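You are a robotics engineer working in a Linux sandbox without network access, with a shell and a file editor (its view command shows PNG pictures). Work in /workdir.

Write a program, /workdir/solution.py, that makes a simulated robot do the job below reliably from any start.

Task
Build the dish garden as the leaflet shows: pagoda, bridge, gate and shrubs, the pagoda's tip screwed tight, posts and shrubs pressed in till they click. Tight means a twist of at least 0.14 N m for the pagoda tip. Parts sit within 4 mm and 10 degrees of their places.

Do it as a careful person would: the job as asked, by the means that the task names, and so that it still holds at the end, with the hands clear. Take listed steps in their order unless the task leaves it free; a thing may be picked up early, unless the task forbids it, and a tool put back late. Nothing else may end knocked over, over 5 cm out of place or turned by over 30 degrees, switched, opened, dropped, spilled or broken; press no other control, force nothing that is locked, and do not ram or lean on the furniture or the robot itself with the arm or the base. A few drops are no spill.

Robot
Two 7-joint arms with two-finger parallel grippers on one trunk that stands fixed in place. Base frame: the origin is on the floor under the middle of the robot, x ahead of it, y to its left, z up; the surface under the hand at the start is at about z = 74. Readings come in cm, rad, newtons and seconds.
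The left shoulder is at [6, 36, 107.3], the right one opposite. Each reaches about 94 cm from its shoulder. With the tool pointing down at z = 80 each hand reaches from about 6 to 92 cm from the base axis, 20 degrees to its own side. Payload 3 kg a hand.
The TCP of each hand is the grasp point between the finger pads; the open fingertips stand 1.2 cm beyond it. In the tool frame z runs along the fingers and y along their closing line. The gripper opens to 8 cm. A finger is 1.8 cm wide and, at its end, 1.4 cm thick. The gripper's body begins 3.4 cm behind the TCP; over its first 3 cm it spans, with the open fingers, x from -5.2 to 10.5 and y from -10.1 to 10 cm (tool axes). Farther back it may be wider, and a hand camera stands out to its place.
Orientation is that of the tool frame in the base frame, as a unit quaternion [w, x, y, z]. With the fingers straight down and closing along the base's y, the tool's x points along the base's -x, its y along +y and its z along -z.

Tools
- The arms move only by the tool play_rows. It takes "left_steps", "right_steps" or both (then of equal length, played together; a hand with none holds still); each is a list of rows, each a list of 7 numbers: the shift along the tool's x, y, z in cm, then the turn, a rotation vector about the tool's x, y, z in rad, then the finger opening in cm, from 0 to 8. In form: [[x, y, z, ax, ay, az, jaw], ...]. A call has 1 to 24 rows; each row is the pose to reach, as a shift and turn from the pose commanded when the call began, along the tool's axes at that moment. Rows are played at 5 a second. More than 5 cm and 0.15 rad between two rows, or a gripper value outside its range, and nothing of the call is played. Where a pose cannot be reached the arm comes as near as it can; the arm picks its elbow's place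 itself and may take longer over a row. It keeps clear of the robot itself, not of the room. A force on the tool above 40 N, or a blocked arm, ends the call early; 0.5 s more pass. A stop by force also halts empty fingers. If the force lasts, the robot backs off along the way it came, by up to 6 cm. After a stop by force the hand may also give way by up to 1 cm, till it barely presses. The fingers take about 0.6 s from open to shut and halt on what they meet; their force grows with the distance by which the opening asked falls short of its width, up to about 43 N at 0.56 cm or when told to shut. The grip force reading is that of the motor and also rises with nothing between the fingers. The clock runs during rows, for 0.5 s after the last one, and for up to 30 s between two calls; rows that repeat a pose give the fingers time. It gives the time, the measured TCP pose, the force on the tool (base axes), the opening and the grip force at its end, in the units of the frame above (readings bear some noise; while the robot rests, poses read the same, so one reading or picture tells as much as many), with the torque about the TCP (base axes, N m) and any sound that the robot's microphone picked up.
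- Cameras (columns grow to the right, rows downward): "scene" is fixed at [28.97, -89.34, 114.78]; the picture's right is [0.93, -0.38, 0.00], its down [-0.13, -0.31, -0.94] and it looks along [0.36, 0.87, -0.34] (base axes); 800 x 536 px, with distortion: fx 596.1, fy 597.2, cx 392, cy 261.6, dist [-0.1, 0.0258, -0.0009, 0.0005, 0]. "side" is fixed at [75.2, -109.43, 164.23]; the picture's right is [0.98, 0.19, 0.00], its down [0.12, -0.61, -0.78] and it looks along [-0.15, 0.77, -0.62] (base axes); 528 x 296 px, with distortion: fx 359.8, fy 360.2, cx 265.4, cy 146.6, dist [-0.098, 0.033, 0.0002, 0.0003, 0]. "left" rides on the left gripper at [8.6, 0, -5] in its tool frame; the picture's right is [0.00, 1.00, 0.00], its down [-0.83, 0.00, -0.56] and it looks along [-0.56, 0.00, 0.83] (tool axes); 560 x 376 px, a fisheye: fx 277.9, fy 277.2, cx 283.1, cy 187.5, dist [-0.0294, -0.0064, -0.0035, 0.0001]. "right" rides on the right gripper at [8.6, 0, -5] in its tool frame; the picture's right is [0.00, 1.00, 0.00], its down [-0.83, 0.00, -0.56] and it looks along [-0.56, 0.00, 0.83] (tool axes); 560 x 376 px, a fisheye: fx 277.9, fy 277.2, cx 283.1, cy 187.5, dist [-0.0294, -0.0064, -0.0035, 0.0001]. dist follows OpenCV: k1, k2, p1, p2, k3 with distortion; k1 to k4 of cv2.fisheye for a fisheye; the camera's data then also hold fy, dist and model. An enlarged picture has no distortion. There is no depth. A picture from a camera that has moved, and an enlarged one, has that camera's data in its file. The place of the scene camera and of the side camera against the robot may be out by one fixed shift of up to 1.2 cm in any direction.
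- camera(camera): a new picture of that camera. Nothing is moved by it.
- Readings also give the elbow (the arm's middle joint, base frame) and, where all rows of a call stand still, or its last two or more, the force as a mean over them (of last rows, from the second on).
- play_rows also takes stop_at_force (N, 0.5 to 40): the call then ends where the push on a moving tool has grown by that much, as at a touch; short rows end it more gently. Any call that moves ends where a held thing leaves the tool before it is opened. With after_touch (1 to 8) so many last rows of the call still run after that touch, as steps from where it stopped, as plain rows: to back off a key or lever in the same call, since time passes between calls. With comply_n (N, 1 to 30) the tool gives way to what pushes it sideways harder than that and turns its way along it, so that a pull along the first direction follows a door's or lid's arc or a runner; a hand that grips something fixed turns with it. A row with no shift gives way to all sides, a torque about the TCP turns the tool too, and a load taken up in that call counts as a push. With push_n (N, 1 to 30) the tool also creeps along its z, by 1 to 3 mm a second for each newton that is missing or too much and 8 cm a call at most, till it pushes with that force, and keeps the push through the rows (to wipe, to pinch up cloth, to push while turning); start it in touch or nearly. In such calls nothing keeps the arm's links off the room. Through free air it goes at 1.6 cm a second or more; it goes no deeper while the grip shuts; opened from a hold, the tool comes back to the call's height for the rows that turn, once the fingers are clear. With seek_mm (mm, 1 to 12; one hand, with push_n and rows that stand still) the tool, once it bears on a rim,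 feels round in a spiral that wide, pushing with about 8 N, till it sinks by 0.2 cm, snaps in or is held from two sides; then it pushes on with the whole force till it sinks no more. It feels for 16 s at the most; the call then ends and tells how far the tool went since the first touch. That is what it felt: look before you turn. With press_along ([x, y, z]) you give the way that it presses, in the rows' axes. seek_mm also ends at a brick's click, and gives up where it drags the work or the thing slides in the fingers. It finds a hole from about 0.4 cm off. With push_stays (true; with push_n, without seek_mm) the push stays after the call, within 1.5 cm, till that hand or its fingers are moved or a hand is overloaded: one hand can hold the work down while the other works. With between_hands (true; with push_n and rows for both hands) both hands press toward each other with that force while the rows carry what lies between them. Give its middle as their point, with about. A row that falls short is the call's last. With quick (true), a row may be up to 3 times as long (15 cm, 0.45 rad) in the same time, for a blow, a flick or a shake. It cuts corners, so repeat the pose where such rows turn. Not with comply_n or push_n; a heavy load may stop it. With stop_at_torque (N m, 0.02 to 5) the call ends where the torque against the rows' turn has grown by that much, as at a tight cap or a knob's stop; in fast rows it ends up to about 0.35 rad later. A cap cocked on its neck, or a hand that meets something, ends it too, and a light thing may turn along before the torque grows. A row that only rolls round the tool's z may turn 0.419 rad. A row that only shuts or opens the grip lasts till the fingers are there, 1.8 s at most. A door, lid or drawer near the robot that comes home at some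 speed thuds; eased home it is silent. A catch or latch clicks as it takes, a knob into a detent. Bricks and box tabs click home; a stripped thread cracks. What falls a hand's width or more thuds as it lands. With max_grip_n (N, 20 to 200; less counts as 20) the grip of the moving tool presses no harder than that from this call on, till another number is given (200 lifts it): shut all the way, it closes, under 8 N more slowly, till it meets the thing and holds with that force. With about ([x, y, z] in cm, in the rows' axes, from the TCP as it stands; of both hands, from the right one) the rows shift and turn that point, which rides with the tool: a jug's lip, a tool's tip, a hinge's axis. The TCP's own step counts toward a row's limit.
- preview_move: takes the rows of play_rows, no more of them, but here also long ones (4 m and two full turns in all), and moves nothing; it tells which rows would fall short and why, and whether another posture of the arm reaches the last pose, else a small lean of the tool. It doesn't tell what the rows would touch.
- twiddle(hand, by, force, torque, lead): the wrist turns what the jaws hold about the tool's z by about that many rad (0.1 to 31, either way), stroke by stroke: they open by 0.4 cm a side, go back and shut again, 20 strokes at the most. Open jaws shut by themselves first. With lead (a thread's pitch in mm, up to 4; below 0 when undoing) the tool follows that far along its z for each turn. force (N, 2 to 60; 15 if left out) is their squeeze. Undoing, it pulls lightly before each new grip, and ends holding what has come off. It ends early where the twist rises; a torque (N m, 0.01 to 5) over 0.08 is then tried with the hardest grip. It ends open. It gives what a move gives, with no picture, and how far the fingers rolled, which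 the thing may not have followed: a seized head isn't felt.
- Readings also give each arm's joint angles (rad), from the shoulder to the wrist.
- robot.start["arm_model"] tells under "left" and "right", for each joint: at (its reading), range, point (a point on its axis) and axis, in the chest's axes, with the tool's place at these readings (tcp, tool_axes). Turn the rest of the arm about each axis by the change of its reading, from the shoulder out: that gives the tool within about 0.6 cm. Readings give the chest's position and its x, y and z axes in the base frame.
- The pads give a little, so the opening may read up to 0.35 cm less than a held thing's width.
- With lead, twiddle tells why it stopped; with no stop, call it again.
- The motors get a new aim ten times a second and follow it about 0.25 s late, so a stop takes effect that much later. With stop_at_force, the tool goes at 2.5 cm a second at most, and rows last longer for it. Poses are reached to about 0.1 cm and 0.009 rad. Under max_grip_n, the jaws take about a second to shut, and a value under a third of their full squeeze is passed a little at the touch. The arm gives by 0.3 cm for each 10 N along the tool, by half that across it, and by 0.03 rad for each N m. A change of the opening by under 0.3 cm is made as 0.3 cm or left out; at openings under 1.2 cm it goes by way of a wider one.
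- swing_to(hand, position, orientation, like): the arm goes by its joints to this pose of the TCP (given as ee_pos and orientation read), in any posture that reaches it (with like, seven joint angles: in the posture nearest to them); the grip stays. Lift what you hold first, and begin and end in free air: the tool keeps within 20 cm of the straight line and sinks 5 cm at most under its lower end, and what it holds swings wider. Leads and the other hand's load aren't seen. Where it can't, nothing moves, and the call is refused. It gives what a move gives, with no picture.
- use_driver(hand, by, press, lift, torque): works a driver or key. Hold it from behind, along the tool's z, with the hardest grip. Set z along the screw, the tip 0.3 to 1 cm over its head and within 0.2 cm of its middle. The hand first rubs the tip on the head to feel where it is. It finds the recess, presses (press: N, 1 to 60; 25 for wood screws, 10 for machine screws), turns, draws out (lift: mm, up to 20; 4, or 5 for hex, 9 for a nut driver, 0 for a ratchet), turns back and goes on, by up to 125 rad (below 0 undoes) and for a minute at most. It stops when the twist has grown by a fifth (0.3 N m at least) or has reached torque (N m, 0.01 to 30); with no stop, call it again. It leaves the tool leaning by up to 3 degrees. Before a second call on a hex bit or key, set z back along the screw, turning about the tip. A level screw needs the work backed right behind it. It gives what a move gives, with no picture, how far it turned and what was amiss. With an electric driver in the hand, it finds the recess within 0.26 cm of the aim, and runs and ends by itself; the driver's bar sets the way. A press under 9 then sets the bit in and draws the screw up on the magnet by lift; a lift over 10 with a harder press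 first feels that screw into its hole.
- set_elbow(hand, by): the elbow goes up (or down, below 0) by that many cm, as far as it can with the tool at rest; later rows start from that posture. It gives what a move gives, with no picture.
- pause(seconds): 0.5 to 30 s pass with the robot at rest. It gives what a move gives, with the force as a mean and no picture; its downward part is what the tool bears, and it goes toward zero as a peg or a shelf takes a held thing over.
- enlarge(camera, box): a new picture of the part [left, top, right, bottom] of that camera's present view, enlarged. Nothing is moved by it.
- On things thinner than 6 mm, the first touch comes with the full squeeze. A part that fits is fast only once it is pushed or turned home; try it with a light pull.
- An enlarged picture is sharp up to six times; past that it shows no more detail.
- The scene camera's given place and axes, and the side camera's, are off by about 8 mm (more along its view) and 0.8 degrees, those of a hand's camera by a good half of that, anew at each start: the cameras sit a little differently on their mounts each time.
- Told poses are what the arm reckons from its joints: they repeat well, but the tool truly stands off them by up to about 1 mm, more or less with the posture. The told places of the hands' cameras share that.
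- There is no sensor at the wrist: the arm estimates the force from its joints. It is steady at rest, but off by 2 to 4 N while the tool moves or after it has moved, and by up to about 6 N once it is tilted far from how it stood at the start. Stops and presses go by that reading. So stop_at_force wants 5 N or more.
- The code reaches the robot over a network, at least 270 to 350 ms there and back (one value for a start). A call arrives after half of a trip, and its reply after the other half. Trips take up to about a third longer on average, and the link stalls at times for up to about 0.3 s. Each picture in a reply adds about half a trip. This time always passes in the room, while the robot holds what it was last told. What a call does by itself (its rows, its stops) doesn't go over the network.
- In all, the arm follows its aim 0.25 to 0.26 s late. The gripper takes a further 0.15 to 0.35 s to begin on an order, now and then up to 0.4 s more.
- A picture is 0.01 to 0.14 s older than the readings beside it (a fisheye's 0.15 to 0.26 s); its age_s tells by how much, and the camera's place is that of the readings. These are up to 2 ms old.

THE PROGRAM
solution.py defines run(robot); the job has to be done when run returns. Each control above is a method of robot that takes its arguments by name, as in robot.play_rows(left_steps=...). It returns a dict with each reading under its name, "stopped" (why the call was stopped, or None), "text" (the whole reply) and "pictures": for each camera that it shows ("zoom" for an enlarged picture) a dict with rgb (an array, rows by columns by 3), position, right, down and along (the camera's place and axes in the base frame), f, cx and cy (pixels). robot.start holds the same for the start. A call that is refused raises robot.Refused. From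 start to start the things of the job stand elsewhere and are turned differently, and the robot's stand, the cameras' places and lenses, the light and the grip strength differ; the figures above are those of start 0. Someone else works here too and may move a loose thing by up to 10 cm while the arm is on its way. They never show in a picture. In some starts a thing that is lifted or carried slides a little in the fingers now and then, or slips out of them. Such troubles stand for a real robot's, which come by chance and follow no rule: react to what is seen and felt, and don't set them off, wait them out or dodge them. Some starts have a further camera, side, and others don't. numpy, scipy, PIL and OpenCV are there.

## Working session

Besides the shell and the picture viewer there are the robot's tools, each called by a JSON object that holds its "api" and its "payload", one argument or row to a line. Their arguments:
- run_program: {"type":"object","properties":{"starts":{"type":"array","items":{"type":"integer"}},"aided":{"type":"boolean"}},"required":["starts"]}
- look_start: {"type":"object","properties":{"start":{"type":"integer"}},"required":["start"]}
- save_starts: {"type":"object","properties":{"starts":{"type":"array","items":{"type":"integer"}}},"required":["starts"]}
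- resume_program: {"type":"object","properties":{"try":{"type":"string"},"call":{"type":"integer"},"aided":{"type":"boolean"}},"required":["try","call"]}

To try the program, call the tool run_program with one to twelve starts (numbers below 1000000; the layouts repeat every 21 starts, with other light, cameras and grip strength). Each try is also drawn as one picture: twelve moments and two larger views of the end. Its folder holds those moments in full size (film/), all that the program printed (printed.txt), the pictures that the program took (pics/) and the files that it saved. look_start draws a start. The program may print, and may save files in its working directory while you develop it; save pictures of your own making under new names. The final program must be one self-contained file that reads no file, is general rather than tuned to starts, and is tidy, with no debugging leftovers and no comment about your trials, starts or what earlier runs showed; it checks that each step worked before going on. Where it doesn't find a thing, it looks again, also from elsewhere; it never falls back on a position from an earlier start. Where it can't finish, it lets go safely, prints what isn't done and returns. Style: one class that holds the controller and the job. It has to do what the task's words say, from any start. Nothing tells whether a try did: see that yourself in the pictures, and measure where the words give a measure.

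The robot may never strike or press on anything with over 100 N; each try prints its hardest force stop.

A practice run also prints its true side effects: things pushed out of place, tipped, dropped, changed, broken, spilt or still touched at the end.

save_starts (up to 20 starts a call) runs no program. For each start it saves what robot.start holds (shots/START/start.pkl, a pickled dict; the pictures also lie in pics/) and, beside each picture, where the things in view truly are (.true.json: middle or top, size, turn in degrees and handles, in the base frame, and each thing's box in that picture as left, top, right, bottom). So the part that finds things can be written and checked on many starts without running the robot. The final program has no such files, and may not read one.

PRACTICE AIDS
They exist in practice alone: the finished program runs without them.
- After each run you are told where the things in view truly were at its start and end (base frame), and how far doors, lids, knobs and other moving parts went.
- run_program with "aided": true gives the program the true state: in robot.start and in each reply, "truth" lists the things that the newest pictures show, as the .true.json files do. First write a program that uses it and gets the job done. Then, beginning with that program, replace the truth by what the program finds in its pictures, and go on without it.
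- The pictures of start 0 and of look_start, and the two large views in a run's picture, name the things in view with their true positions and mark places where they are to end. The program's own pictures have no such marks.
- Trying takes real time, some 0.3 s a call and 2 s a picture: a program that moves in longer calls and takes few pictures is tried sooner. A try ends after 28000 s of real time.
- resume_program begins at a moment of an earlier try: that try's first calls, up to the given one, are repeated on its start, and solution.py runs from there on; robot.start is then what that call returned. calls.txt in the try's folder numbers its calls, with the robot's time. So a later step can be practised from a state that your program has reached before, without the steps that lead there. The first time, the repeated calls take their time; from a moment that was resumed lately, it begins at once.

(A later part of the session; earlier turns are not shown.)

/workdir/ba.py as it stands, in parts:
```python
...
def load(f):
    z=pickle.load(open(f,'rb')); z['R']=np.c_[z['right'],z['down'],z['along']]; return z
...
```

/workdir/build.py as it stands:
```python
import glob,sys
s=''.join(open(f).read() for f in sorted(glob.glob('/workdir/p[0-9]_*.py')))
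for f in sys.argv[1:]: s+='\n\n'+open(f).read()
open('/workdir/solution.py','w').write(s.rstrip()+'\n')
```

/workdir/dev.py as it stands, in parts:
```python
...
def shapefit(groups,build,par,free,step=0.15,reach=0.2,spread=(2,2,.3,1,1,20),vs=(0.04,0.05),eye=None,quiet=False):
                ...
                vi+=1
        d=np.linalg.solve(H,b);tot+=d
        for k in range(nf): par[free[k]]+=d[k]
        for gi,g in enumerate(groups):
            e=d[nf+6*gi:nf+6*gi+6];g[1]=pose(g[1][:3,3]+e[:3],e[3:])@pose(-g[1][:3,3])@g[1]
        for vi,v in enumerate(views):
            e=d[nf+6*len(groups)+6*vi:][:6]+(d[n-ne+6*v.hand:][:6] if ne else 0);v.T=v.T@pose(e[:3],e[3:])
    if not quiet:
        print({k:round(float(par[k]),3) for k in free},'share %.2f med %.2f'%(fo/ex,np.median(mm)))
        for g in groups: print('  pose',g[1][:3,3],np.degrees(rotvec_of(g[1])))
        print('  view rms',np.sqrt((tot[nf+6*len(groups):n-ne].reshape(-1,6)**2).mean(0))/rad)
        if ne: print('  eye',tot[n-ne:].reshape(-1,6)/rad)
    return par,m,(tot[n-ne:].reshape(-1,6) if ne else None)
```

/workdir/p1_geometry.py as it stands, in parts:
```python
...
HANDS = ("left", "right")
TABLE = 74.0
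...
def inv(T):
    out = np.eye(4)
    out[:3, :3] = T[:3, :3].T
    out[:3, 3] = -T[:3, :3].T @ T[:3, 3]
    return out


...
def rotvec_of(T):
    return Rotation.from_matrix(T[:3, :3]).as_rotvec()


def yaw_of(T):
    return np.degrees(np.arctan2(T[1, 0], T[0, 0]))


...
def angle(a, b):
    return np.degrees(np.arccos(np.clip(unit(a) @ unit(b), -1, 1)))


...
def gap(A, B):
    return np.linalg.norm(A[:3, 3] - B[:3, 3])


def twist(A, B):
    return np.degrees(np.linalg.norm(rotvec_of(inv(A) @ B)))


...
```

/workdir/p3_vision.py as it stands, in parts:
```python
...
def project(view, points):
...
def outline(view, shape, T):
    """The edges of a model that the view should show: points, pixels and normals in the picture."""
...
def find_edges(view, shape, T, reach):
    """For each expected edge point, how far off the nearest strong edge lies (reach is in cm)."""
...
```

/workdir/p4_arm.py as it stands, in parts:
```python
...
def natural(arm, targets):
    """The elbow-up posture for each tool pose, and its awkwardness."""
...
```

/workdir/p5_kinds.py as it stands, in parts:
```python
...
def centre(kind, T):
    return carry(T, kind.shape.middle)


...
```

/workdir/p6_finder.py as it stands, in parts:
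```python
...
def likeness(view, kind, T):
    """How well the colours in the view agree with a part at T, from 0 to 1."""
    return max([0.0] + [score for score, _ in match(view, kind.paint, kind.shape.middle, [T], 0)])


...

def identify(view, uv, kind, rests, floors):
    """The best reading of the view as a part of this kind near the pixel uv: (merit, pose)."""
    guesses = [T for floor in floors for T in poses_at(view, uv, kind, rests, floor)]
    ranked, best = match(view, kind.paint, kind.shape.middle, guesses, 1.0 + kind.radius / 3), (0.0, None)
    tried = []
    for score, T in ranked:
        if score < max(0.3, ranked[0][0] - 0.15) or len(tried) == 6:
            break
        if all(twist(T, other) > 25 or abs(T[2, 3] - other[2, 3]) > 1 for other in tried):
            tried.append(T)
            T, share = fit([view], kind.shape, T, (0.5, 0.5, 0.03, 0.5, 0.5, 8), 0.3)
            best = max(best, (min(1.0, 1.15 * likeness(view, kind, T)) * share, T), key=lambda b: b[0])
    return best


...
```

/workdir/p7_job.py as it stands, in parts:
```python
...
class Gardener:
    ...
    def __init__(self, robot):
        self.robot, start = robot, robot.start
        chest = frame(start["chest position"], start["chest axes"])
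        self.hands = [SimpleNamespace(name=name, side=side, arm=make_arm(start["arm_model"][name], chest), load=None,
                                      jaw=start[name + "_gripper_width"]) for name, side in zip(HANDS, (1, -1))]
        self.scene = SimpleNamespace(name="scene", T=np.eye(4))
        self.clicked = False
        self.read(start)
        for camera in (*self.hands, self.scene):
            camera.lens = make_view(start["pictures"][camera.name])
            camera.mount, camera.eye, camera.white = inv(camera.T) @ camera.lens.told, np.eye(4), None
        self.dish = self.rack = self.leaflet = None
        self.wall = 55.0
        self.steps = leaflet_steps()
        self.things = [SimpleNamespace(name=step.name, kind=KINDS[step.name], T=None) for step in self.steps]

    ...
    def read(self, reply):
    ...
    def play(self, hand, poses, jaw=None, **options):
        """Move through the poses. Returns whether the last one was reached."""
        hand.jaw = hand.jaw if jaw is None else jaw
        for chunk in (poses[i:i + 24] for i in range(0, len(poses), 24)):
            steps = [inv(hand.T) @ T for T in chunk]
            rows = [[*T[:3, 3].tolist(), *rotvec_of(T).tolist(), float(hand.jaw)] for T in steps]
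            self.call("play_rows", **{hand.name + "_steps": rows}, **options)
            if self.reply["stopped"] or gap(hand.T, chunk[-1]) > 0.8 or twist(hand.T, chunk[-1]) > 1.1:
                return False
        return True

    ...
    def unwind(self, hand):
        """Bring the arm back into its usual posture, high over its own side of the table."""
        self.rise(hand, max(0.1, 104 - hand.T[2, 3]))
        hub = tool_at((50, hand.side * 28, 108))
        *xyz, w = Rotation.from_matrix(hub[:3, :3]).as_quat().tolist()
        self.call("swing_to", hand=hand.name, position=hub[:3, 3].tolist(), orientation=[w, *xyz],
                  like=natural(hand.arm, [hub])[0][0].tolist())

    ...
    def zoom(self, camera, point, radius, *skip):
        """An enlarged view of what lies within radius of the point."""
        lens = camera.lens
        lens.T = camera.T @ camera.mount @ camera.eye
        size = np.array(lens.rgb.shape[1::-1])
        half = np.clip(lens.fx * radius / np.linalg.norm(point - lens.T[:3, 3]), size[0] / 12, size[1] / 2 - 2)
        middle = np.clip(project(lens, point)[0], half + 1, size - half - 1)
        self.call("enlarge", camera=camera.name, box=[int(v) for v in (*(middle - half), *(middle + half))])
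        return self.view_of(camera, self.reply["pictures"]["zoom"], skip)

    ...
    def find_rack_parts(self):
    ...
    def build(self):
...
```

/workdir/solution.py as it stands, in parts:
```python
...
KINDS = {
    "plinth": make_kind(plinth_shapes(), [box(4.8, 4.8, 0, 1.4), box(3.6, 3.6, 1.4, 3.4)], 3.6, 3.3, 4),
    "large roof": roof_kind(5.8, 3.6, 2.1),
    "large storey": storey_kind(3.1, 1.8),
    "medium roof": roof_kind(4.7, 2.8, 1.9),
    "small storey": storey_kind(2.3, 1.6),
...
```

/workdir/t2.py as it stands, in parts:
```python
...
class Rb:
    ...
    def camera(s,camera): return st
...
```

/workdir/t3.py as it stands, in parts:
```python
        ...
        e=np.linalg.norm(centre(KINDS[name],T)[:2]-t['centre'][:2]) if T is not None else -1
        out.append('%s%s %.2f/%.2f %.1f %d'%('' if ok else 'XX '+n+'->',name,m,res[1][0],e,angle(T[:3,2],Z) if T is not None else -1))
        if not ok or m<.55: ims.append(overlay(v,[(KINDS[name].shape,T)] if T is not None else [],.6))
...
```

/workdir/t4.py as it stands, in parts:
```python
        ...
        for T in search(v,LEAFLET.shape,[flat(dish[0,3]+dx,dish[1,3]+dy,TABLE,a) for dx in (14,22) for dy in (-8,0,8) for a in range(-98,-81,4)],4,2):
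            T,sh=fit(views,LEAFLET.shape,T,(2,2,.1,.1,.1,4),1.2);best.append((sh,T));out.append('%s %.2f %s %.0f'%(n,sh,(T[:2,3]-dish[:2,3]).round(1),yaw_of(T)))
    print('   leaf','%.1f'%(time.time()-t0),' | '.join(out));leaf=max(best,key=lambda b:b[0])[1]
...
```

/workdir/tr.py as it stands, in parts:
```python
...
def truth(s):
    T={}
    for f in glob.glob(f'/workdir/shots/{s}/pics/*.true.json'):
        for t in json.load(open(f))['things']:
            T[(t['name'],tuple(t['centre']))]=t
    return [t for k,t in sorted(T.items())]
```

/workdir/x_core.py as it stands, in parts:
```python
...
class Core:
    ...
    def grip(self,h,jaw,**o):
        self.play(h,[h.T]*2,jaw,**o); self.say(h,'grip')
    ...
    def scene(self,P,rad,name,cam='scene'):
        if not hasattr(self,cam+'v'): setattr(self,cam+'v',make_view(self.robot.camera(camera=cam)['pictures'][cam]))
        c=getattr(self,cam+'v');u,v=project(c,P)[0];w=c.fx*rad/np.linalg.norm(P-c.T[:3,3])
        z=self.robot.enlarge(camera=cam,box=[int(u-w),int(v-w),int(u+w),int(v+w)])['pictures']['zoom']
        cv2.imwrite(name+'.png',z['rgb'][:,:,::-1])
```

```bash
            raise Setback("the dish is nowhere to be seen")
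        self.calibrate_cameras()
        for view in views:
            view.T = view.told @ self.hands[HANDS.index(view.name)].eye
            view.chart = colour_map(view, 1)
        self.find_fixtures(views)

    def calibrate_cameras(self):
        middle, views = carry(self.dish, Z * LAWN), []
        for hand in self.hands:
            for spin, tilt, distance in ((0, -20, 31), (50, -20, 32), (-85, -10, 33), (-30, 15, 44)):
                if any(self.watch(hand, middle, hand.side * spin, tilt, distance + more) for more in (0, 4, 8)):
                    views.append(self.zoom(hand, middle, 17))
        dish, eyes, share = calibrate(views, DISH.shape, self.dish)
        if share < 0.6:
            raise Setback("the dish does not show clearly")
        self.dish = dish
        for hand, eye in zip(self.hands, eyes):
            hand.eye = eye
            self.park(hand)
        view = self.zoom(self.scene, middle + Z * 4, 20)
        guesses = [moved(dish, Z * z) for z in (0, 0.7, -0.7)]
        seen = max((fit([view], DISH.shape, T, (1, 1, 1, 0.8, 0.8, 0.8), 0.5)
                    for T in search(view, DISH.shape, guesses, 4) + [dish]), key=lambda found: found[1])[0]
        self.scene.eye = inv(view.told) @ dish @ inv(seen) @ view.T

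    def confirm(self, hand, thing):
        """Measure a resting part anew with one camera. Returns whether it is still about there."""
        kind = thing.kind
        view = self.zoom(hand, centre(kind, thing.T), kind.radius + 1.2, thing)
        merit, T = refine(view, kind, thing.T)
        thing.T = unrolled(kind, T) if merit > 0.4 else None
        return merit > 0.4

    def find_parts(self):
        """Look round till every part is found. Returns whether they all were."""
        for hand, T in self.lookouts():
            if all(thing.T is not None for thing in self.things):
                return True
            view = self.look_out(hand, T)
            view.screens += screens_in(view, boxes_at(self.leaflet, LEAFLET.boxes)) if self.leaflet is not None else []
            view.chart = colour_map(view, 1)
            ground, eye = view.chart.ground, view.T[:3, 3]
            near = on_table(ground, self.wall + 1) & (np.linalg.norm(ground - eye, axis=2) < 1.45 * (eye[2] - TABLE))
            for colour in ("crimson", "leaf", "red", "wood", "dark", "brass"):
                for uv in blobs(view, colour, 2.0, 110, near):
                    self.examine(hand, view, uv, colour)
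        return all(thing.T is not None for thing in self.things)

    def examine(self, hand, view, uv, colour):
        """Take a close look at a patch of colour, and note the missing part that it turns out to be."""
        missing = {thing.name: thing for thing in self.things if thing.T is None and thing.kind.colour == colour}
        point = on_level(view, uv, TABLE + 1.5)
        if not missing or hidden(view.T[:3, 3], point[None], screens_in(view, self.thing_boxes()), -0.3)[0]:
            return
        floors = self.floors(point)
        point = on_level(view, uv, floors[0] + 1.5)
        close = self.zoom(hand, point, 2.5 + max(thing.kind.radius for thing in missing.values()))
        merit, T, name = max(((*identify(close, project(close, point)[0], kind, kind.rests, floors), name)
                              for name, kind in KINDS.items() if kind.colour == colour), key=lambda found: found[0])
        if merit > 0.45 and name in missing:
            missing[name].T = unrolled(KINDS[name], T)

    def find_rack_parts(self):
        hand, middle = self.hands[int(self.rack[1, 3] < 0)], carry(self.rack, Z * 4)
        things = {name: self.loose(name) for name, _ in RACK_PLACES}
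        things = [things[name].pop() for name, _ in RACK_PLACES]
        for thing, (_, place) in zip(things, RACK_PLACES):
            thing.T = self.rack @ place
        if any(self.watch(hand, middle, spin, 5, 36) for spin in (0, 20, -20)):
            for thing in things:
                self.confirm(hand, thing)

    def close_views(self, hand, step, thing, T):
        """Views of a part at T over its place from all cameras, each aligned on what the part goes into."""
        base, kind, B, goal = self.base(step)
        low = min(goal[2, 3], TABLE + LAWN + 3)
        point, views = centre(thing.kind, T), []
        radius = (point[2] - low) / 2 + thing.kind.radius + 2
        for camera in (hand, self.scene, self.other(hand)):
            own = camera is hand
            view = self.zoom(camera, point if own else point - Z * (point[2] - low) / 2,
                             thing.kind.radius + 3 if own else radius, thing, base)
            screens = view.screens
            view.screens = screens + screens_in(view, boxes_at(T, thing.kind.boxes))
            seen, share = fit([view], kind.shape, B, (0.2, 0.2, 0.2, 0.1, 0.1, 0.3), 0.3)
            view.screens = screens + [place_solid(B, planes) for planes in kind.shape.solids]
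            if share > 0.45:
                view.T = B @ inv(seen) @ view.T
            if share > 0.45 or own:
                views.append(view)
        return views

    def measure_held(self, hand, views):
        """Update how the part sits in the fingers. Returns the share of its edges that were found."""
        kind, T, best = hand.load.kind, hand.load.T, (None, -1.0)
        sway = 5 if kind.round else 0.4
        for slid in (0, 10, -10, 22, -22, 36, -36):
            guess = hand.T @ turn(Y, slid) @ hand.grasp
            found = fit(views, kind.shape, guess, (0.3, 0.15, 0.3, sway, 5, sway), 0.5 if slid else 0.3, hand.T[:3, :3])
            best = max(best, (found[0], found[1] - 0.05 * bool(slid)), key=lambda b: b[1])
            if best[1] > 0.8:
                break
        if best[1] > 0.45:
            hand.load.T = nearest_alike(kind, best[0], T) if kind.round else best[0]
            hand.grasp = inv(hand.T) @ hand.load.T
        return best[1]

    # ----------------------------------------------------------------------------- planning

    def seatings(self, hand, thing, step, grips):
        """For each grip, the cost of seating the part with it and the goal pose that is best for it."""
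        goals = alike(thing.kind, self.goal(step))
        poses = [Q @ grip.pose for grip in grips for Q in goals]
        cost = self.rate(hand, poses, np.repeat([grip.width for grip in grips], len(goals)), thing, step.entry + 1.5)
        cost = cost.reshape(len(grips), -1)
        return cost.min(1), [goals[k] for k in cost.argmin(1)]

    def free_spots(self, thing, count):
        spots = np.array([shift(x, y, TABLE) for x in range(38, 80, 3) for y in range(-45, 46, 3)])
        room = clearance(spots, [box(0, 0, 2, 2)], self.obstacles(thing)[1:], 13)
        between = (thing.T[:2, 3] + self.dish[:2, 3]) / 2
        score = np.where(room > thing.kind.radius + 1.5,
                         0.6 * room - 0.1 * np.linalg.norm(spots[:, :2, 3] - between, axis=1), -np.inf)
        chosen = []
        for k in np.argsort(-score):
            if np.isfinite(score[k]) and len(chosen) < count and all(gap(spots[k], S) > 9 for S in chosen):
                chosen.append(spots[k])
        return chosen

    def resting_places(self, thing, step):
        """Places on the table for a change of grip, each with the cost of finishing the step from there."""
        rest = resting(thing.kind, thing.kind.rests[0])
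        places = [S @ turn(Z, yaw) for S in self.free_spots(thing, 8) for yaw in range(0, 360, 30)]
        grips, onward = grips_of(thing.kind, rest, 0.0), np.full(len(places), 20.0)
        for hand in self.hands:
            cost = self.seatings(hand, thing, step, grips)[0] + [grip.cost for grip in grips]
            for k in np.argsort(cost)[:6]:
                if np.isfinite(cost[k]) and places:
                    poses = [S @ rest @ grips[k].pose for S in places]
                    onward = np.minimum(onward, cost[k] + self.rate(hand, poses, grips[k].width, thing, 5))
        return places, onward

    def plan(self, thing, step):
        """The best way on with a part: how to hold it, and whether to seat it or lay it down next."""
        starts = []
        for hand in self.hands:
            if hand.load is thing:
                starts = [(hand, [SimpleNamespace(pose=inv(hand.grasp), width=hand.width, cost=0.0)], np.zeros(1))]
                break
            grips = grips_of(thing.kind, thing.T, lowest(thing.kind, thing.T))
            cost = self.rate(hand, [thing.T @ g.pose for g in grips], [g.width for g in grips], thing, 5)
            index = np.flatnonzero(np.isfinite(cost))
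            if len(index):
                starts.append((hand, [grips[k] for k in index], np.array([cost[k] + grips[k].cost for k in index])))
        plans = [SimpleNamespace(cost=np.inf)]
        for hand, grips, cost in starts:
            onward, goals = self.seatings(hand, thing, step, grips)
            k = np.argmin(cost + onward)
            plans.append(SimpleNamespace(cost=cost[k] + onward[k], hand=hand, grip=grips[k], then="seat",
                                         T=goals[k] @ grips[k].pose))
        if min(plan.cost for plan in plans) > 2.5:
            places, onward = self.resting_places(thing, step)
            for hand, grips, cost in starts:
                for k in np.argsort(cost)[:8]:
                    for P in set_down_poses(thing.kind, grips[k]) if places else ():
                        total = 2 + cost[k] + onward + self.rate(hand, [S @ P for S in places], grips[k].width, thing, 5)
                        plans.append(SimpleNamespace(cost=total.min(), hand=hand, grip=grips[k], then="rest",
                                                     T=places[total.argmin()] @ P))
        return min(plans, key=lambda plan: plan.cost)

    # ----------------------------------------------------------------------------- handling

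    def opening(self, T, width, thing):
        """How far the jaws can open round a part at the tool pose T."""
        obstacles = self.obstacles(thing)[1:]
        return next((width + more for more in (1.6, 1.1)
                     if clearance([T], finger_boxes(width + more), obstacles)[0] > 0.1), width + 0.7)

    def pick(self, hand, thing, grip):
        kind, planned = thing.kind, thing.T @ grip.pose
        jaw = self.opening(planned, grip.width, thing)
        above = moved(planned, Z * 5)
        self.travel(hand, above, line(above, planned), jaw)
        if not self.confirm(hand, thing):
            self.lose(thing, "is no longer where it was")
        P = nearest_alike(kind, thing.T, planned @ inv(grip.pose)) @ grip.pose
        if gap(P, planned) > 0.3 and not np.isfinite(self.rate(hand, [P], grip.width, thing, 5)[0]):
            raise Setback(f"the {thing.name} needs another grip")
        self.go(hand, moved(P, Z * 4), jaw=self.opening(P, grip.width, thing))
        if not self.go(hand, P, 0.3, stop_at_force=7) and hand.T[2, 3] > P[2, 3] + 0.3:
            self.rise(hand, 5)
            self.lose(thing, "is in the way of the fingers")
        self.set_jaw(hand, 0.0, max_grip_n=kind.squeeze)
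        if abs(hand.width - grip.width) > (0.7 if kind.round else 0.3):
            self.set_jaw(hand, jaw)
            self.rise(hand, 5)
            self.lose(thing, "was not caught")
        hand.load, hand.grasp = thing, shift(y=-(inv(hand.T) @ P)[1, 3]) @ inv(hand.T) @ P @ inv(grip.pose)
        threaded = np.linalg.norm(carry(inv(self.dish), thing.T[:3, 3])[:2] - ROD) < 1
        self.rise(hand, max(4.0, threaded * (TABLE + ROD_TOP + 1.5 - thing.T[2, 3])))
        self.measure_held(hand, [self.zoom(hand, centre(kind, thing.T), kind.radius + 1, thing)])

    def release(self, hand):
        thing, hand.load = hand.load, None
        self.set_jaw(hand, self.opening(hand.T, hand.width, thing))
        self.rise(hand, 4)

    def lay_down(self, hand, P):
        thing, above = hand.load, moved(P, Z * 4)
        self.travel(hand, above, line(above, P))
        self.go(hand, moved(P, Z * 0.8), 0.5, stop_at_force=5)
        self.go(hand, moved(P, -Z * 0.3), 0.08, stop_at_force=5)
        self.release(hand)
        kind, point = thing.kind, centre(thing.kind, thing.T)
        view = self.zoom(hand, point, kind.radius + 2.5, thing)
        merit, T = identify(view, project(view, point)[0], kind, kind.rests, [TABLE])
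        thing.T = unrolled(kind, T) if merit > 0.45 else None

    def line_up(self, hand, step):
        """Bring the held part just over the mouth of its seat. Returns the tool pose that seats it."""
        thing = hand.load
        for _ in range(3):
            if self.measure_held(hand, self.close_views(hand, step, thing, thing.T)) < 0.45:
                raise Setback(f"the {thing.name} does not show clearly in the fingers")
            P = nearest_alike(thing.kind, self.goal(step), thing.T) @ inv(hand.grasp)
            off = np.linalg.norm((P - hand.T)[:2, 3]) + twist(P, hand.T) / 15
            self.settle(hand, moved(P, Z * (step.entry + 0.5)))
            if off < 0.4:
                break
        return P

    def lower(self, hand, P, entry):
        """Go down to P till something is touched, slowly at the mouth and at the end. Returns the height left."""
        heights = np.r_[np.arange(entry + 0.4, max(entry - 2.0, 0.5), -0.12), np.arange(entry - 2.0, 0.5, -0.4),
                        np.arange(0.5, -0.25, -0.08)]
        self.play(hand, [moved(P, Z * h) for h in heights if P[2, 3] + h < hand.T[2, 3]], stop_at_force=5)
        return hand.T[2, 3] - P[2, 3]

    def seek(self, hand, P, force):
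        """Feel round for the way in. Returns the height left."""
        self.play(hand, [hand.T] * 3, push_n=force, seek_mm=3, press_along=(-hand.T[2, :3]).tolist())
        return hand.T[2, 3] - P[2, 3]

    def press(self, hand):
        """Push straight down, harder each time, till there is a click."""
        for force in (14, 22, 30, 38):
            if self.clicked:
                break
            give = force * (-0.015 * Z - 0.015 * hand.T[2, 2] * hand.T[:3, 2])
            ramp = np.r_[np.linspace(0.2, 1, 9), 1, 1, 1, 0.7, 0.35, 0, 0]
            self.play(hand, [moved(hand.T, give * share) for share in ramp], stop_at_force=38)
        return self.clicked

    def seat(self, hand, step, P):
        thing, above = hand.load, moved(P, Z * (step.entry + 1.5))
        self.travel(hand, above, line(above, P))
        for _ in range(4):
            P, self.clicked = self.line_up(hand, step), False
            left = self.lower(hand, P, step.entry)
            if left > 0.3:
                left = self.seek(hand, P, 8)
            if left < 0.35 and (not step.clicks or self.press(hand)):
                step.thing = thing
                self.release(hand)
                return
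            self.rise(hand, step.entry + 1.0 - left)
        raise Setback(f"the {thing.name} does not go in")

    def check(self, hand, step):
        """Look whether the step's part sits in its place; one that does not is loose again."""
        thing, goal = step.thing, self.goal(step)
        views = self.close_views(hand, step, thing, goal)
        T, share = fit(views, thing.kind.shape, goal, (0.3, 0.3, 0.3, 4, 4, 4), 0.3)
        seated = nearest_alike(thing.kind, goal, T)
        if share > 0.45 and gap(T, goal) < 0.35 and twist(T, seated) < 8 and likeness(views[0], thing.kind, T) > 0.15:
            thing.T = T if step.name == "deck" else goal
            return
        step.thing, step.done = None, False
        self.lose(thing, "does not sit in its place")

    def tighten(self, step):
        """Take the tip from straight above and screw it down."""
        thing = step.thing
        spins = [tool_at(carry(self.goal(step), Z * 1.4), spin) for spin in range(-90, 91, 15)]
        costs = {hand.name: ndimage.maximum_filter1d(self.rate(hand, spins, 2.8, thing, 4), 5) for hand in self.hands}
        hand = min(self.hands, key=lambda h: costs[h.name].min())
        P = spins[costs[hand.name].argmin()]
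        self.park(self.other(hand), [P])
        self.travel(hand, moved(P, Z * 4), line(moved(P, Z * 4), P), 4.5)
        view = self.zoom(hand, centre(thing.kind, thing.T), 4, thing)
        T, share = fit([view], thing.kind.shape, thing.T, (0.3, 0.3, 0.02, 3, 3, 1), 0.3)
        P = moved(P, (T - thing.T)[:3, 3] * (share > 0.5))
        self.settle(hand, moved(P, Z * 2))
        self.go(hand, P, 0.2, stop_at_force=6)
        for _ in range(4):
            self.call("twiddle", hand=hand.name, by=25, force=15, torque=0.19, lead=1.0)
            tight = "rose to the torque" in self.reply["text"]
            if tight:
                break
        self.set_jaw(hand, 4.5)
        self.rise(hand, 4)
        if not tight:
            raise Setback("the tip does not get tight")
        return hand

    # ------------------------------------------------------------------------------ the job

    def advance(self, step):
        """One more move toward the end of a step."""
        if step.thing:
            hand = self.tighten(step) if step.name == "tip" else self.last_hand
            self.check(hand, step)
            step.done = True
            return
        held = [hand.load for hand in self.hands if hand.load]
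        if not held and any(thing.T is None for thing in self.things):
            self.find_parts()
        things = held or [thing for thing in self.loose(step.name) if thing.T is not None]
        plans = [(self.plan(thing, step), thing) for thing in things]
        plan, thing = min(plans, key=lambda p: p[0].cost, default=(None, None))
        if plan is None or not np.isfinite(plan.cost):
            raise Setback(f"the {step.name} can't be " + ("reached" if plans else "found"))
        hand = self.last_hand = plan.hand
        self.park(self.other(hand), [thing.T @ plan.grip.pose, plan.T])
        if not held:
            self.pick(hand, thing, plan.grip)
        elif plan.then == "rest":
            self.lay_down(hand, plan.T)
        else:
            self.seat(hand, step, plan.T)

    def build(self):
        self.survey()
        if self.rack is not None:
            self.find_rack_parts()
        for step in self.steps:
            for _ in range(24):
                if step.done:
                    break
                try:
                    self.advance(step)
                except Setback as setback:
                    print(f"Trying again: {setback}.")
            if not step.done:
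                break
        for hand in self.hands:
            self.park(hand)
        left = [step.name for step in self.steps if not step.done]
        print("Not done: " + ", ".join(left) if left else "The dish garden is built.")


def run(robot):
    Gardener(robot).build()
EOF
python3 - <<'EOF'
def sub(f,a,b,n=1):
    s=open(f).read(); assert s.count(a)>=1,(f,a); open(f,'w').write(s.replace(a,b) if n==0 else s.replace(a,b,n))
s=open('/workdir/p5_kinds.py').read();i=s.index('def set_down_pose')
open('/workdir/p5_kinds.py','w').write(s[:i]+'''def set_down_poses(kind, grip):
    """The tool poses that lay a held part down at the origin; it may lean a little and tip into place."""
    poses = []
    for R in alike(kind, resting(kind, kind.rests[0])):
        P = R @ grip.pose
        tilt = np.degrees(np.arctan2(-P[2, 0], -P[2, 2]))
        if abs(P[2, 1]) < 0.14 and -78 < tilt < 62 and all(angle(P[:3, 2], other[:3, 2]) > 1 for other in poses):
            P = P @ turn(Y, np.clip(tilt - np.clip(tilt, -45, 32), -25, 25))
            depth = min(lowest(kind, P @ inv(grip.pose)), P[2, 3] - fingertip_drop(P, grip.width) - 0.1)
            poses.append(moved(P, -Z * depth))
    return poses[:2]


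''')
sub('/workdir/p5_kinds.py','rough=(), step=0.1):','rough=(), step=0.1, squeeze=25):')
sub('/workdir/p5_kinds.py','''    return SimpleNamespace(shape=shape, hull=hull, paint=list(zip(itertools.cycle(colours.split()), corners)),
                           boxes=boxes, turns=turns, round=turns > 4, holds=holds, rests=rests,
                           radius=np.linalg.norm(hull - shape.middle, axis=1).max())''','''    paint = list(zip(itertools.cycle(colours.split()), corners))
    colour = max((np.ptp(points, axis=0).prod(), c) for c, points in paint if c != "stone" or not holds)[1]
    return SimpleNamespace(shape=shape, hull=hull, paint=paint, colour=colour, boxes=boxes, turns=turns,
                           round=turns > 4, holds=holds, rests=rests, squeeze=squeeze,
                           radius=np.linalg.norm(hull - shape.middle, axis=1).max())''')
sub('/workdir/p5_kinds.py','(Y, 1.5, Z * 1.6)], [ON_SIDE]),','(Y, 1.5, Z * 1.6)], [ON_SIDE], squeeze=200),')
sub('/workdir/p6_finder.py','''def table_colour(view):''','''def refine(view, kind, T):
    """Measure a resting part that lies near T: (merit, pose)."""
    middle = centre(kind, T)
    turned = [pose(middle) @ turn(Z, a) @ pose(-middle) @ T for a in range(-24, 25, 8)]
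    best = (0.0, T)
    for attempt in range(2):
        for guess in search(view, kind.shape, turned, 1.5) if attempt else [T]:
            found, share = fit([view], kind.shape, guess, (0.5, 0.5, 0.02, 0.3, 0.3, 8), 0.3)
            best = max(best, (min(1.0, 1.5 * likeness(view, kind, found)) * share, found), key=lambda b: b[0])
        if best[0] > 0.85:
            break
    return best


def screens_in(view, boxes):
    """The solids of those boxes that may show in the view."""
    field = np.degrees(np.arctan(np.hypot(*view.rgb.shape[:2]) / 2 / view.fx)) if view.lens == "pinhole" else 90
    solids = []
    for B, half, margin in boxes:
        toward, size = B[:3, 3] - view.T[:3, 3], np.linalg.norm(half + margin)
        if angle(toward, view.T[:3, 2]) < field + np.degrees(np.arcsin(min(1, size / np.linalg.norm(toward)))):
            solids.append(box_solid(B, half, margin))
    return solids


def table_colour(view):''')
EOF
python3 -c "
from dev import *
print({n:k.colour for n,k in KINDS.items()})"; python3 t3.py all 2>&1 | cut -c1-420
```

```text
{'plinth': 'red', 'large roof': 'dark', 'large storey': 'red', 'medium roof': 'dark', 'small storey': 'red', 'small roof': 'dark', 'tip': 'brass', 'deck': 'wood', 'railing': 'red', 'red shrub': 'crimson', 'green shrub': 'leaf', 'post': 'red', 'lintel': 'dark'}
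100 14 deck 0.98/0.00 0.9 0 | lintel 0.90/0.55 1.0 0 | red shrub 0.65/0.25 1.2 89 | large storey 0.99/0.41 0.7 0 | medium roof 0.95/0.39 0.9 179 | green shrub 0.65/0.28 1.0 90 | plinth 1.00/0.46 0.8 0 | large roof 0.94/0.39 0.6 0 | small storey 0.96/0.32 0.7 179 | small roof 0.93/0.46 0.7 0 | tip 0.82/0.00 0.6 90
101 13 deck 1.00/0.00 0.1 0 | red shrub 0.59/0.26 0.0 100 | large storey 0.94/0.42 0.3 0 | medium roof 0.94/0.30 0.3 179 | small storey 0.86/0.42 0.3 0 | small roof 0.93/0.40 0.4 0 | lintel 0.94/0.48 0.6 0 | green shrub 0.77/0.30 0.3 89 | plinth 0.91/0.41 0.5 0 | large roof 0.91/0.38 0.4 0 | tip 0.81/0.00 0.5 103
102 11 deck 1.00/0.00 0.6 0 | red shrub 0.87/0.00 0.9 89 | large storey 0.97/0.37 0.5 0 | small storey 0.96/0.35 0.4 0 | small roof 0.91/0.40 0.6 0 | lintel 1.00/0.27 0.8 0 | green shrub 0.76/0.32 1.0 89 | plinth 0.98/0.35 0.6 0 | large roof 0.93/0.34 0.5 0 | medium roof 0.94/0.30 0.5 0 | tip 0.83/0.00 0.4 90
105 12 red shrub 0.71/0.35 0.2 100 | plinth 0.77/0.41 0.4 0 | medium roof 0.85/0.41 0.2 0 | small storey 0.87/0.38 0.5 179 | deck 0.96/0.00 0.1 0 | lintel 0.91/0.46 0.6 0 | green shrub 0.73/0.31 0.1 89 | large roof 0.92/0.41 0.7 0 | large storey 0.93/0.38 0.4 179 | small roof 0.82/0.34 0.5 179 | tip 0.55/0.00 0.7 89
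108 11 lintel 0.98/0.46 0.5 0 | green shrub 0.64/0.00 0.5 101 | large storey 0.95/0.44 0.5 0 | small storey 0.93/0.41 0.3 0 | small roof 0.96/0.44 0.3 179 | deck 1.00/0.00 0.3 0 | red shrub 0.67/0.31 0.8 101 | plinth 0.89/0.42 0.6 0 | large roof 0.87/0.43 0.3 0 | medium roof 0.94/0.41 0.5 0 | tip 0.86/0.00 0.6 103
112 11 lintel 0.71/0.47 0.1 0 | tip 0.78/0.00 0.3 104 | plinth 0.98/0.29 0.4 0 | large roof 0.96/0.42 0.3 0 | large storey 0.97/0.34 0.3 0 | small roof 0.93/0.42 0.3 0 | deck 1.00/0.00 0.3 0 | green shrub 0.78/0.23 0.2 89 | red shrub 0.69/0.24 0.1 100 | medium roof 0.94/0.37 0.3 0 | small storey 0.89/0.41 0.2 0
116 11 plinth 0.94/0.43 0.2 0 | small storey 0.93/0.43 0.1 0 | deck 1.00/0.27 0.2 0 | lintel 0.63/0.46 0.2 0 | tip 0.81/0.00 0.0 103 | green shrub 0.74/0.31 0.4 100 | red shrub 0.68/0.00 0.3 100 | large roof 0.92/0.39 0.1 0 | large storey 0.97/0.37 0.1 0 | medium roof 0.89/0.36 0.2 0 | small roof 0.90/0.35 0.1 0
118 10 lintel 0.65/0.55 0.1 0 | green shrub 0.64/0.19 0.7 90 | medium roof 0.94/0.44 0.6 0 | small storey 0.90/0.42 0.7 0 | deck 1.00/0.00 0.6 0 | red shrub 0.73/0.29 0.5 89 | plinth 0.98/0.33 0.8 0 | large roof 0.96/0.36 0.7 0 | large storey 1.00/0.37 0.8 0 | small roof 0.95/0.32 0.5 179 | tip 0.88/0.00 1.0 90
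119 11 lintel 0.94/0.53 0.9 0 | red shrub 0.82/0.00 0.6 90 | large storey 0.95/0.46 0.4 0 | medium roof 0.90/0.42 0.7 179 | small storey 0.95/0.43 0.3 0 | deck 0.88/0.00 0.6 179 | tip 0.89/0.00 0.5 89 | green shrub 0.62/0.29 0.5 90 | plinth 0.94/0.40 0.4 0 | large roof 0.90/0.34 0.8 179 | small roof 0.89/0.40 0.7 179
```

```bash
cd /workdir && df -h . | tail -1; du -sh runs; ls runs/027_start100/pics | head -12; head -12 runs/027_start100/calls.txt | cut -c1-150; python3 - <<'EOF'
def sub(f,a,b,n=1):
    s=open(f).read(); assert s.count(a)>=1,(f,a); open(f,'w').write(s.replace(a,b) if n==0 else s.replace(a,b,n))
sub('/workdir/p7_job.py','kind=KINDS[step.name], T=None) for step in self.steps]','kind=KINDS[step.name], T=None, fell=False)\n                       for step in self.steps]')
sub('/workdir/p7_job.py','''                    thing, hand.load = hand.load, None
                    self.lose''','''                    thing, hand.load = hand.load, None
                    thing.fell = True
                    self.lose''')
sub('/workdir/p7_job.py','''        merit, T, name = max(((*identify(close, project(close, point)[0], kind, kind.rests, floors), name)''','''        fell = any(thing.fell for thing in missing.values())
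        merit, T, name = max(((*identify(close, project(close, point)[0], kind, floors, fell), name)''')
sub('/workdir/p7_job.py','identify(view, project(view, point)[0], kind, kind.rests, [TABLE])','identify(view, project(view, point)[0], kind, [TABLE])')
sub('/workdir/p6_finder.py','''def identify(view, uv, kind, rests, floors):''','''def identify(view, uv, kind, floors, fallen=False):''')
sub('/workdir/p6_finder.py','''    guesses = [T for floor in floors''','''    rests = [rest for rest in kind.rests if fallen or rest is not UPSIDE_DOWN]
    guesses = [T for floor in floors''')
EOF
cat > x_log.py <<'EOF'
import pickle,time,traceback,copy,os
np.set_printoptions(suppress=True,precision=2,linewidth=220)
_fit,_identify,_refine,_calibrate=fit,identify,refine,calibrate
G=None
def rv(T): return np.degrees(rotvec_of(T))
def slim(v):
    d={k:x for k,x in vars(v).items() if k not in('rgb','smooth','chart')};return d
def keep(tag,views,**meta):
    pickle.dump(dict(views=[slim(v) for v in views],**meta),open('k%04d_%s.pk'%(G.n,tag.replace(' ','_')),'wb'))
def kname(kind): return next((n for n,k in KINDS.items() if k is kind),'?')
def identify(view,uv,kind,floors,fallen=False):
    m,T=_identify(view,uv,kind,floors,fallen)
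    if m>.3: print('    ident #%d'%G.n,kname(kind),'%.2f'%m,centre(kind,T),'tilt %.0f'%angle(T[:3,2],Z))
    keep('id_'+kname(kind),[view],T=T,kind=kname(kind),uv=uv,floors=floors);return m,T
def refine(view,kind,T):
    m,P=_refine(view,kind,T);print('    confirm #%d'%G.n,kname(kind),'%.2f'%m,'d',centre(kind,P)-centre(kind,T),'%.1f'%twist(P,T));keep('conf',[view],T=P,T0=T,kind=kname(kind));return m,P
def calibrate(views,shape,T):
    D,E,s=_calibrate(views,shape,T);print('calib',len(views),'share %.2f'%s,D[:3,3],'%.2f'%yaw_of(D),[np.r_[e[:3,3],rv(e)] for e in E]);keep('cal',views,T=D,kind='dish');return D,E,s
class Logged(Gardener):
    def __init__(self,robot):
        global G;G=self;self.n=0;self.truth={};self.t0=time.time();super().__init__(robot)
    def call(self,control,**a):
        self.n+=1
        try: super().call(control,**a)
        finally:
            r=self.reply
            for t in r.get('truth',[]): self.truth[t['name']]=t
            if control not in('camera','enlarge'):
                h=self.hands[HANDS.index(a.get('hand') or ('left' if 'left_steps' in a else 'right'))]
                if r['stopped'] or r.get('heard') or control!='play_rows':
                    print('      #%d'%self.n,h.name[0],h.T[:3,3],'F',np.array(r[h.name+'_force']),'w',h.width,'|',(r['stopped'] or '').split('): ')[-1][:48],'|',r.get('heard') or '',*[l for l in r['text'].split('\n') if 'went since' in l or 'rolled' in l])
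    def view_of(self,camera,picture,skip):
        v=super().view_of(camera,picture,skip);v.n=self.n;return v
    def play(self,hand,poses,jaw=None,**o):
        ok=super().play(hand,poses,jaw,**o)
        if not ok and not self.reply['stopped']: print('      LAG #%d'%self.n,hand.name,hand.T[:3,3],'%.2f %.1f'%(gap(hand.T,poses[-1]),twist(hand.T,poses[-1])),hand.joints)
        return ok
    def unwind(self,hand): print('    UNWIND',hand.name,hand.T[:3,3],hand.joints);super().unwind(hand)
    def survey(self):
        super().survey();f=lambda T:None if T is None else np.r_[T[:2,3],yaw_of(T)]
        print('survey t',self.reply['t'],'dish',f(self.dish),'rack',f(self.rack),'leaflet',f(self.leaflet),'wall',self.wall,'scene',self.scene.eye[:3,3],rv(self.scene.eye))
    def find_parts(self):
        ok=super().find_parts();print('  find_parts',ok,[t.name for t in self.things if t.T is None]);self.dump('parts');return ok
    def dump(self,tag):
        pickle.dump(dict(dish=self.dish,rack=self.rack,leaflet=self.leaflet,wall=self.wall,things=[(t.name,t.T,t.fell) for t in self.things],steps=[(next((i for i,t in enumerate(self.things) if t is s.thing),None),s.done) for s in self.steps],
            hands=[dict(T=h.T,joints=h.joints,eye=h.eye,white=h.white,jaw=h.jaw,width=h.width,arm=h.arm,mount=h.mount,load=next((i for i,t in enumerate(self.things) if t is h.load),None),grasp=getattr(h,'grasp',None)) for h in self.hands],scene=self.scene.eye),open('s%04d_%s.pk'%(self.n,tag),'wb'))
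    def advance(self,step): self.dump('adv');super().advance(step)
    def plan(self,thing,step):
        t0=time.time();p=super().plan(thing,step);held=any(h.load for h in self.hands)
        tl=lambda P:'%.0f/%.0f'%(np.degrees(np.arctan2(-P[2,0],-P[2,2])),np.degrees(np.arctan2(P[0,1],P[1,1])))
        print('  ' if held else '== #%d t%.0f '%(self.n,self.reply['t'])+step.name,'plan %.2f'%p.cost,*((p.hand.name,'w%.1f'%p.grip.width,tl(thing.T@p.grip.pose),p.then,tl(p.T),p.T[:3,3] if p.then!='seat' else '') if np.isfinite(p.cost) else ()),'%.1fs'%(time.time()-t0));return p
    def close_views(self,hand,step,thing,T):
        global fit
        out=[]
        def spy(views,shape,B,*a):
            D,s=_fit(views,shape,B,*a);out.append('%s %.2f %s'%(views[0].name[0],s,(D@inv(B)@T-T)[:3,3]));return D,s
        fit=spy
        try: V=super().close_views(hand,step,thing,T)
        finally: fit=_fit
        print('    reg',' | '.join(out));self.V=V;return V
    def measure_held(self,hand,views):
        T0=hand.load.T;g0=hand.grasp;s=super().measure_held(hand,views);k=hand.load.kind;R=hand.T[:3,:3]
        each=['%s %.2f'%(v.name[0],find_edges(v,k.shape,hand.load.T,.04).found.sum()/max(1,len(outline(v,k.shape,hand.load.T).index))) for v in views]
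        print('    held #%d %.2f'%(self.n,s),'w',hand.width,'d(tool)',(hand.load.T-T0)[:3,3]@R,rv(hand.grasp@inv(g0)),*each if len(views)>1 else '');keep('held',views,T=hand.load.T,T0=T0,kind=hand.load.name,tool=hand.T);return s
    def lower(self,hand,P,entry):
        h=super().lower(hand,P,entry);print('    lower left %.2f'%h,(hand.T-P)[:2,3]);return h
    def seek(self,hand,P,force):
        h=super().seek(hand,P,force);print('    seek left %.2f'%h,(hand.T-P)[:2,3]);return h
    def press(self,hand):
        T=hand.T;n=self.n;ok=super().press(hand);print('    press',ok,'calls',self.n-n,(hand.T-T)[:3,3]);return ok
    def check(self,hand,step):
        thing,goal=step.thing,self.goal(step)
        try: super().check(hand,step)
        finally:
            if hasattr(self,'V'):
                T,s=_fit(self.V,thing.kind.shape,goal,(0.3,0.3,0.3,4,4,4),0.3)
                print('    check #%d %.2f like %.2f'%(self.n,s,likeness(self.V[0],thing.kind,T)),(inv(goal)@T)[:3,3],rv(inv(goal)@T));keep('check',self.V,T=T,T0=goal,kind=thing.name)
def run(robot):
    g=Logged(robot)
    try: g.build()
    except Exception: print(traceback.format_exc())
    print('END t',g.reply['t'],'calls',g.n,'real %.0f'%(time.time()-g.t0))
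EOF
cat > x_survey.py <<'EOF'
def run(robot):
    g=Logged(robot)
    try:
        g.survey();g.find_rack_parts();g.find_parts()
        for t in g.things:
            if t.T is not None:
                c=centre(t.kind,t.T);e=[x for x in g.truth.values() if t.name.split()[-1] in x['name']]
                print('  ',t.name,c,'tilt %.0f'%angle(t.T[:3,2],Z))
    except Exception: print(traceback.format_exc())
    print('END t',g.reply['t'],'calls',g.n,'real %.0f'%(time.time()-g.t0))
EOF
python3 build.py x_log.py x_survey.py && python3 -c "import solution"
```

```text
/dev/vda        252G  2.7G   79G   4% /
1.1G	runs
000_left.json
000_left.png
000_right.json
000_right.png
000_scene.json
000_scene.png
000_side.json
000_side.png
001_left.json
001_left.png
002_right.json
002_right.png
1 0.2 s camera
2 0.8 s camera
3 2.9 s play_rows
4 4.5 s play_rows
5 4.9 s camera
6 5.5 s enlarge
7 6.3 s enlarge
8 6.9 s enlarge
9 7.5 s camera
10 8.1 s enlarge
11 8.7 s enlarge
12 9.3 s enlarge
```

{"api": "run_program", "payload": {
  "starts": [0],
  "aided": true
}}

```text
start 0: the program crashed; ended at 3 s after 2 calls; force stops 0; side effects: none; picture: runs/029_start0/film.png
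truly, at the start (base frame, cm): garden dish middle [68.6, -2.3, 82.4], turned -91.0 degrees; pagoda plinth middle [64.4, -32.6, 75.7], turned 146.0 degrees; large roof middle [90.1, -35.1, 75.0], turned 176.0 degrees; large storey middle [75.7, -33.7, 74.9], turned -83.0 degrees; medium roof middle [45.0, -28.3, 74.9], turned -12.0 degrees; small storey middle [40.7, -6.8, 74.8], turned -167.0 degrees; small roof middle [69.0, -45.3, 74.8], turned -165.0 degrees; bridge railing middle [67.4, 39.1, 78.0], turned -97.0 degrees; bridge railing middle [66.0, 28.2, 78.0], turned -97.0 degrees; bridge deck middle [47.7, -20.8, 75.2], turned 177.0 degrees; gate lintel middle [49.7, -0.1, 74.7], turned 164.0 degrees; pagoda tip middle [72.2, -23.3, 75.1], turned 1.0 degrees; gate post middle [60.3, 38.5, 79.2], turned 83.0 degrees; gate post middle [59.5, 32.5, 79.2], turned 83.0 degrees; green shrub middle [90.1, 25.0, 75.9], turned 106.0 degrees; red shrub middle [56.6, 41.1, 76.3], turned -148.0 degrees
truly, at the end (base frame, cm): garden dish middle [68.6, -2.3, 82.4], turned -91.0 degrees; pagoda plinth middle [64.4, -32.6, 75.7], turned 146.0 degrees; large roof middle [90.1, -35.1, 75.0], turned 176.0 degrees; large storey middle [75.7, -33.7, 74.9], turned -83.0 degrees; medium roof middle [45.0, -28.3, 74.9], turned -12.0 degrees; small storey middle [40.7, -6.8, 74.8], turned -167.0 degrees; small roof middle [69.0, -45.3, 74.8], turned -165.0 degrees; bridge railing middle [67.4, 39.1, 78.0], turned -97.0 degrees; bridge railing middle [66.0, 28.2, 78.0], turned -97.0 degrees; bridge deck middle [47.7, -20.8, 75.2], turned 177.0 degrees; gate lintel middle [49.7, -0.1, 74.7], turned 164.0 degrees; pagoda tip middle [72.2, -23.3, 75.1], turned 1.0 degrees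; gate post middle [60.3, 38.5, 79.2], turned 83.0 degrees; gate post middle [59.5, 32.5, 79.2], turned 83.0 degrees; green shrub middle [90.1, 25.0, 75.9], turned 106.0 degrees; red shrub middle [56.6, 41.1, 76.3], turned -148.0 degrees
Traceback (most recent call last):
  File "solution.py", line 1715, in run
    g.survey();g.find_rack_parts();g.find_parts()
    ~~~~~~~~^^
  File "solution.py", line 1667, in survey
    super().survey();f=lambda T:None if T is None else np.r_[T[:2,3],yaw_of(T)]
    ~~~~~~~~~~~~~~^^
  File "solution.py", line 1264, in survey
    views.append(self.look_out(hand, T))
                 ~~~~~~~~~~~~~^^^^^^^^^
  File "solution.py", line 1249, in look_out
    view = self.photo(hand)
  File "solution.py", line 1224, in photo
    self.call("camera", camera=camera.name)
    ~~~~~~~~~^^^^^^^^^^^^^^^^^^^^^^^^^^^^^^
  File "solution.py", line 1651, in call
    try: super().call(control,**a)
         ~~~~~~~~~~~~^^^^^^^^^^^^^
  File "solution.py", line 1041, in call
    self.read(getattr(self.robot, control)(**arguments))
    ~~~~~~~~~^^^^^^^^^^^^^^^^^^^^^^^^^^^^^^^^^^^^^^^^^^^
  File "solution.py", line 1023, in read
    w, *xyz = reply[hand.name + "_orientation"]
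              ~~~~~^^^^^^^^^^^^^^^^^^^^^^^^^^^^
KeyError: 'left_orientation'

Traceback (most recent call last):
  File "solution.py", line 1721, in run
    print('END t',g.reply['t'],'calls',g.n,'real %.0f'%(time.time()-g.t0))
                  ~~~~~~~^^^^^
KeyError: 't'
```

```bash
cd /workdir && cat > sub.py <<'EOF'
def sub(f,a,b,n=1):
    f='/workdir/'+f;s=open(f).read(); assert s.count(a)>=1,(f,a); open(f,'w').write(s.replace(a,b) if n==0 else s.replace(a,b,n))
def between(f,a,b,new):
    f='/workdir/'+f;s=open(f).read();i=s.index(a);j=s.index(b,i+1);open(f,'w').write(s[:i]+new+s[j:])
EOF
python3 - <<'EOF'
from sub import *
sub('p7_job.py','''            self.read(getattr(self.robot, control)(**arguments))
''','''            return getattr(self.robot, control)(**arguments)
''')
sub('p7_job.py','''            self.call("play_rows", **{hand.name + "_steps": rows}, **options)''','''            self.read(self.call("play_rows", **{hand.name + "_steps": rows}, **options))''')
sub('p7_job.py','''        self.call("swing_to", hand=hand.name, position=hub[:3, 3].tolist(), orientation=[w, *xyz],
                  like=natural(hand.arm, [hub])[0][0].tolist())''','''        self.read(self.call("swing_to", hand=hand.name, position=hub[:3, 3].tolist(), orientation=[w, *xyz],
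                            like=natural(hand.arm, [hub])[0][0].tolist()))''')
sub('p7_job.py','''            self.call("twiddle", hand=hand.name, by=25, force=15, torque=0.19, lead=1.0)''','''            self.read(self.call("twiddle", hand=hand.name, by=25, force=15, torque=0.19, lead=1.0))''')
sub('p7_job.py','''        self.call("camera", camera=camera.name)
        return self.view_of(camera, self.reply["pictures"][camera.name], skip)''','''        return self.view_of(camera, self.call("camera", camera=camera.name)["pictures"][camera.name], skip)''')
sub('p7_job.py','''        self.call("enlarge", camera=camera.name, box=[int(v) for v in (*(middle - half), *(middle + half))])
        return self.view_of(camera, self.reply["pictures"]["zoom"], skip)''','''        reply = self.call("enlarge", camera=camera.name, box=[int(v) for v in (*(middle - half), *(middle + half))])
        return self.view_of(camera, reply["pictures"]["zoom"], skip)''')
between('x_log.py','    def call(self','    def view_of','''    def call(self,control,**a):
        self.n+=1;r=super().call(control,**a)
        for t in r.get('truth',[]): self.truth[t['name']]=t
        if control not in('camera','enlarge'):
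            h=a.get('hand') or ('left' if 'left_steps' in a else 'right')
            if r['stopped'] or r.get('heard') or control!='play_rows':
                print('      #%d'%self.n,h[0],np.array(r[h+'_ee_pos']),'F',np.array(r[h+'_force']),'w',r[h+'_gripper_width'],'|',(r['stopped'] or '').split('): ')[-1][:48],'|',r.get('heard') or '',*[l for l in r['text'].split('\\n') if 'went since' in l or 'rolled' in l])
        return r
''')
EOF
python3 build.py x_log.py x_survey.py && python3 -c "import solution"
```

```text
(no output)
```

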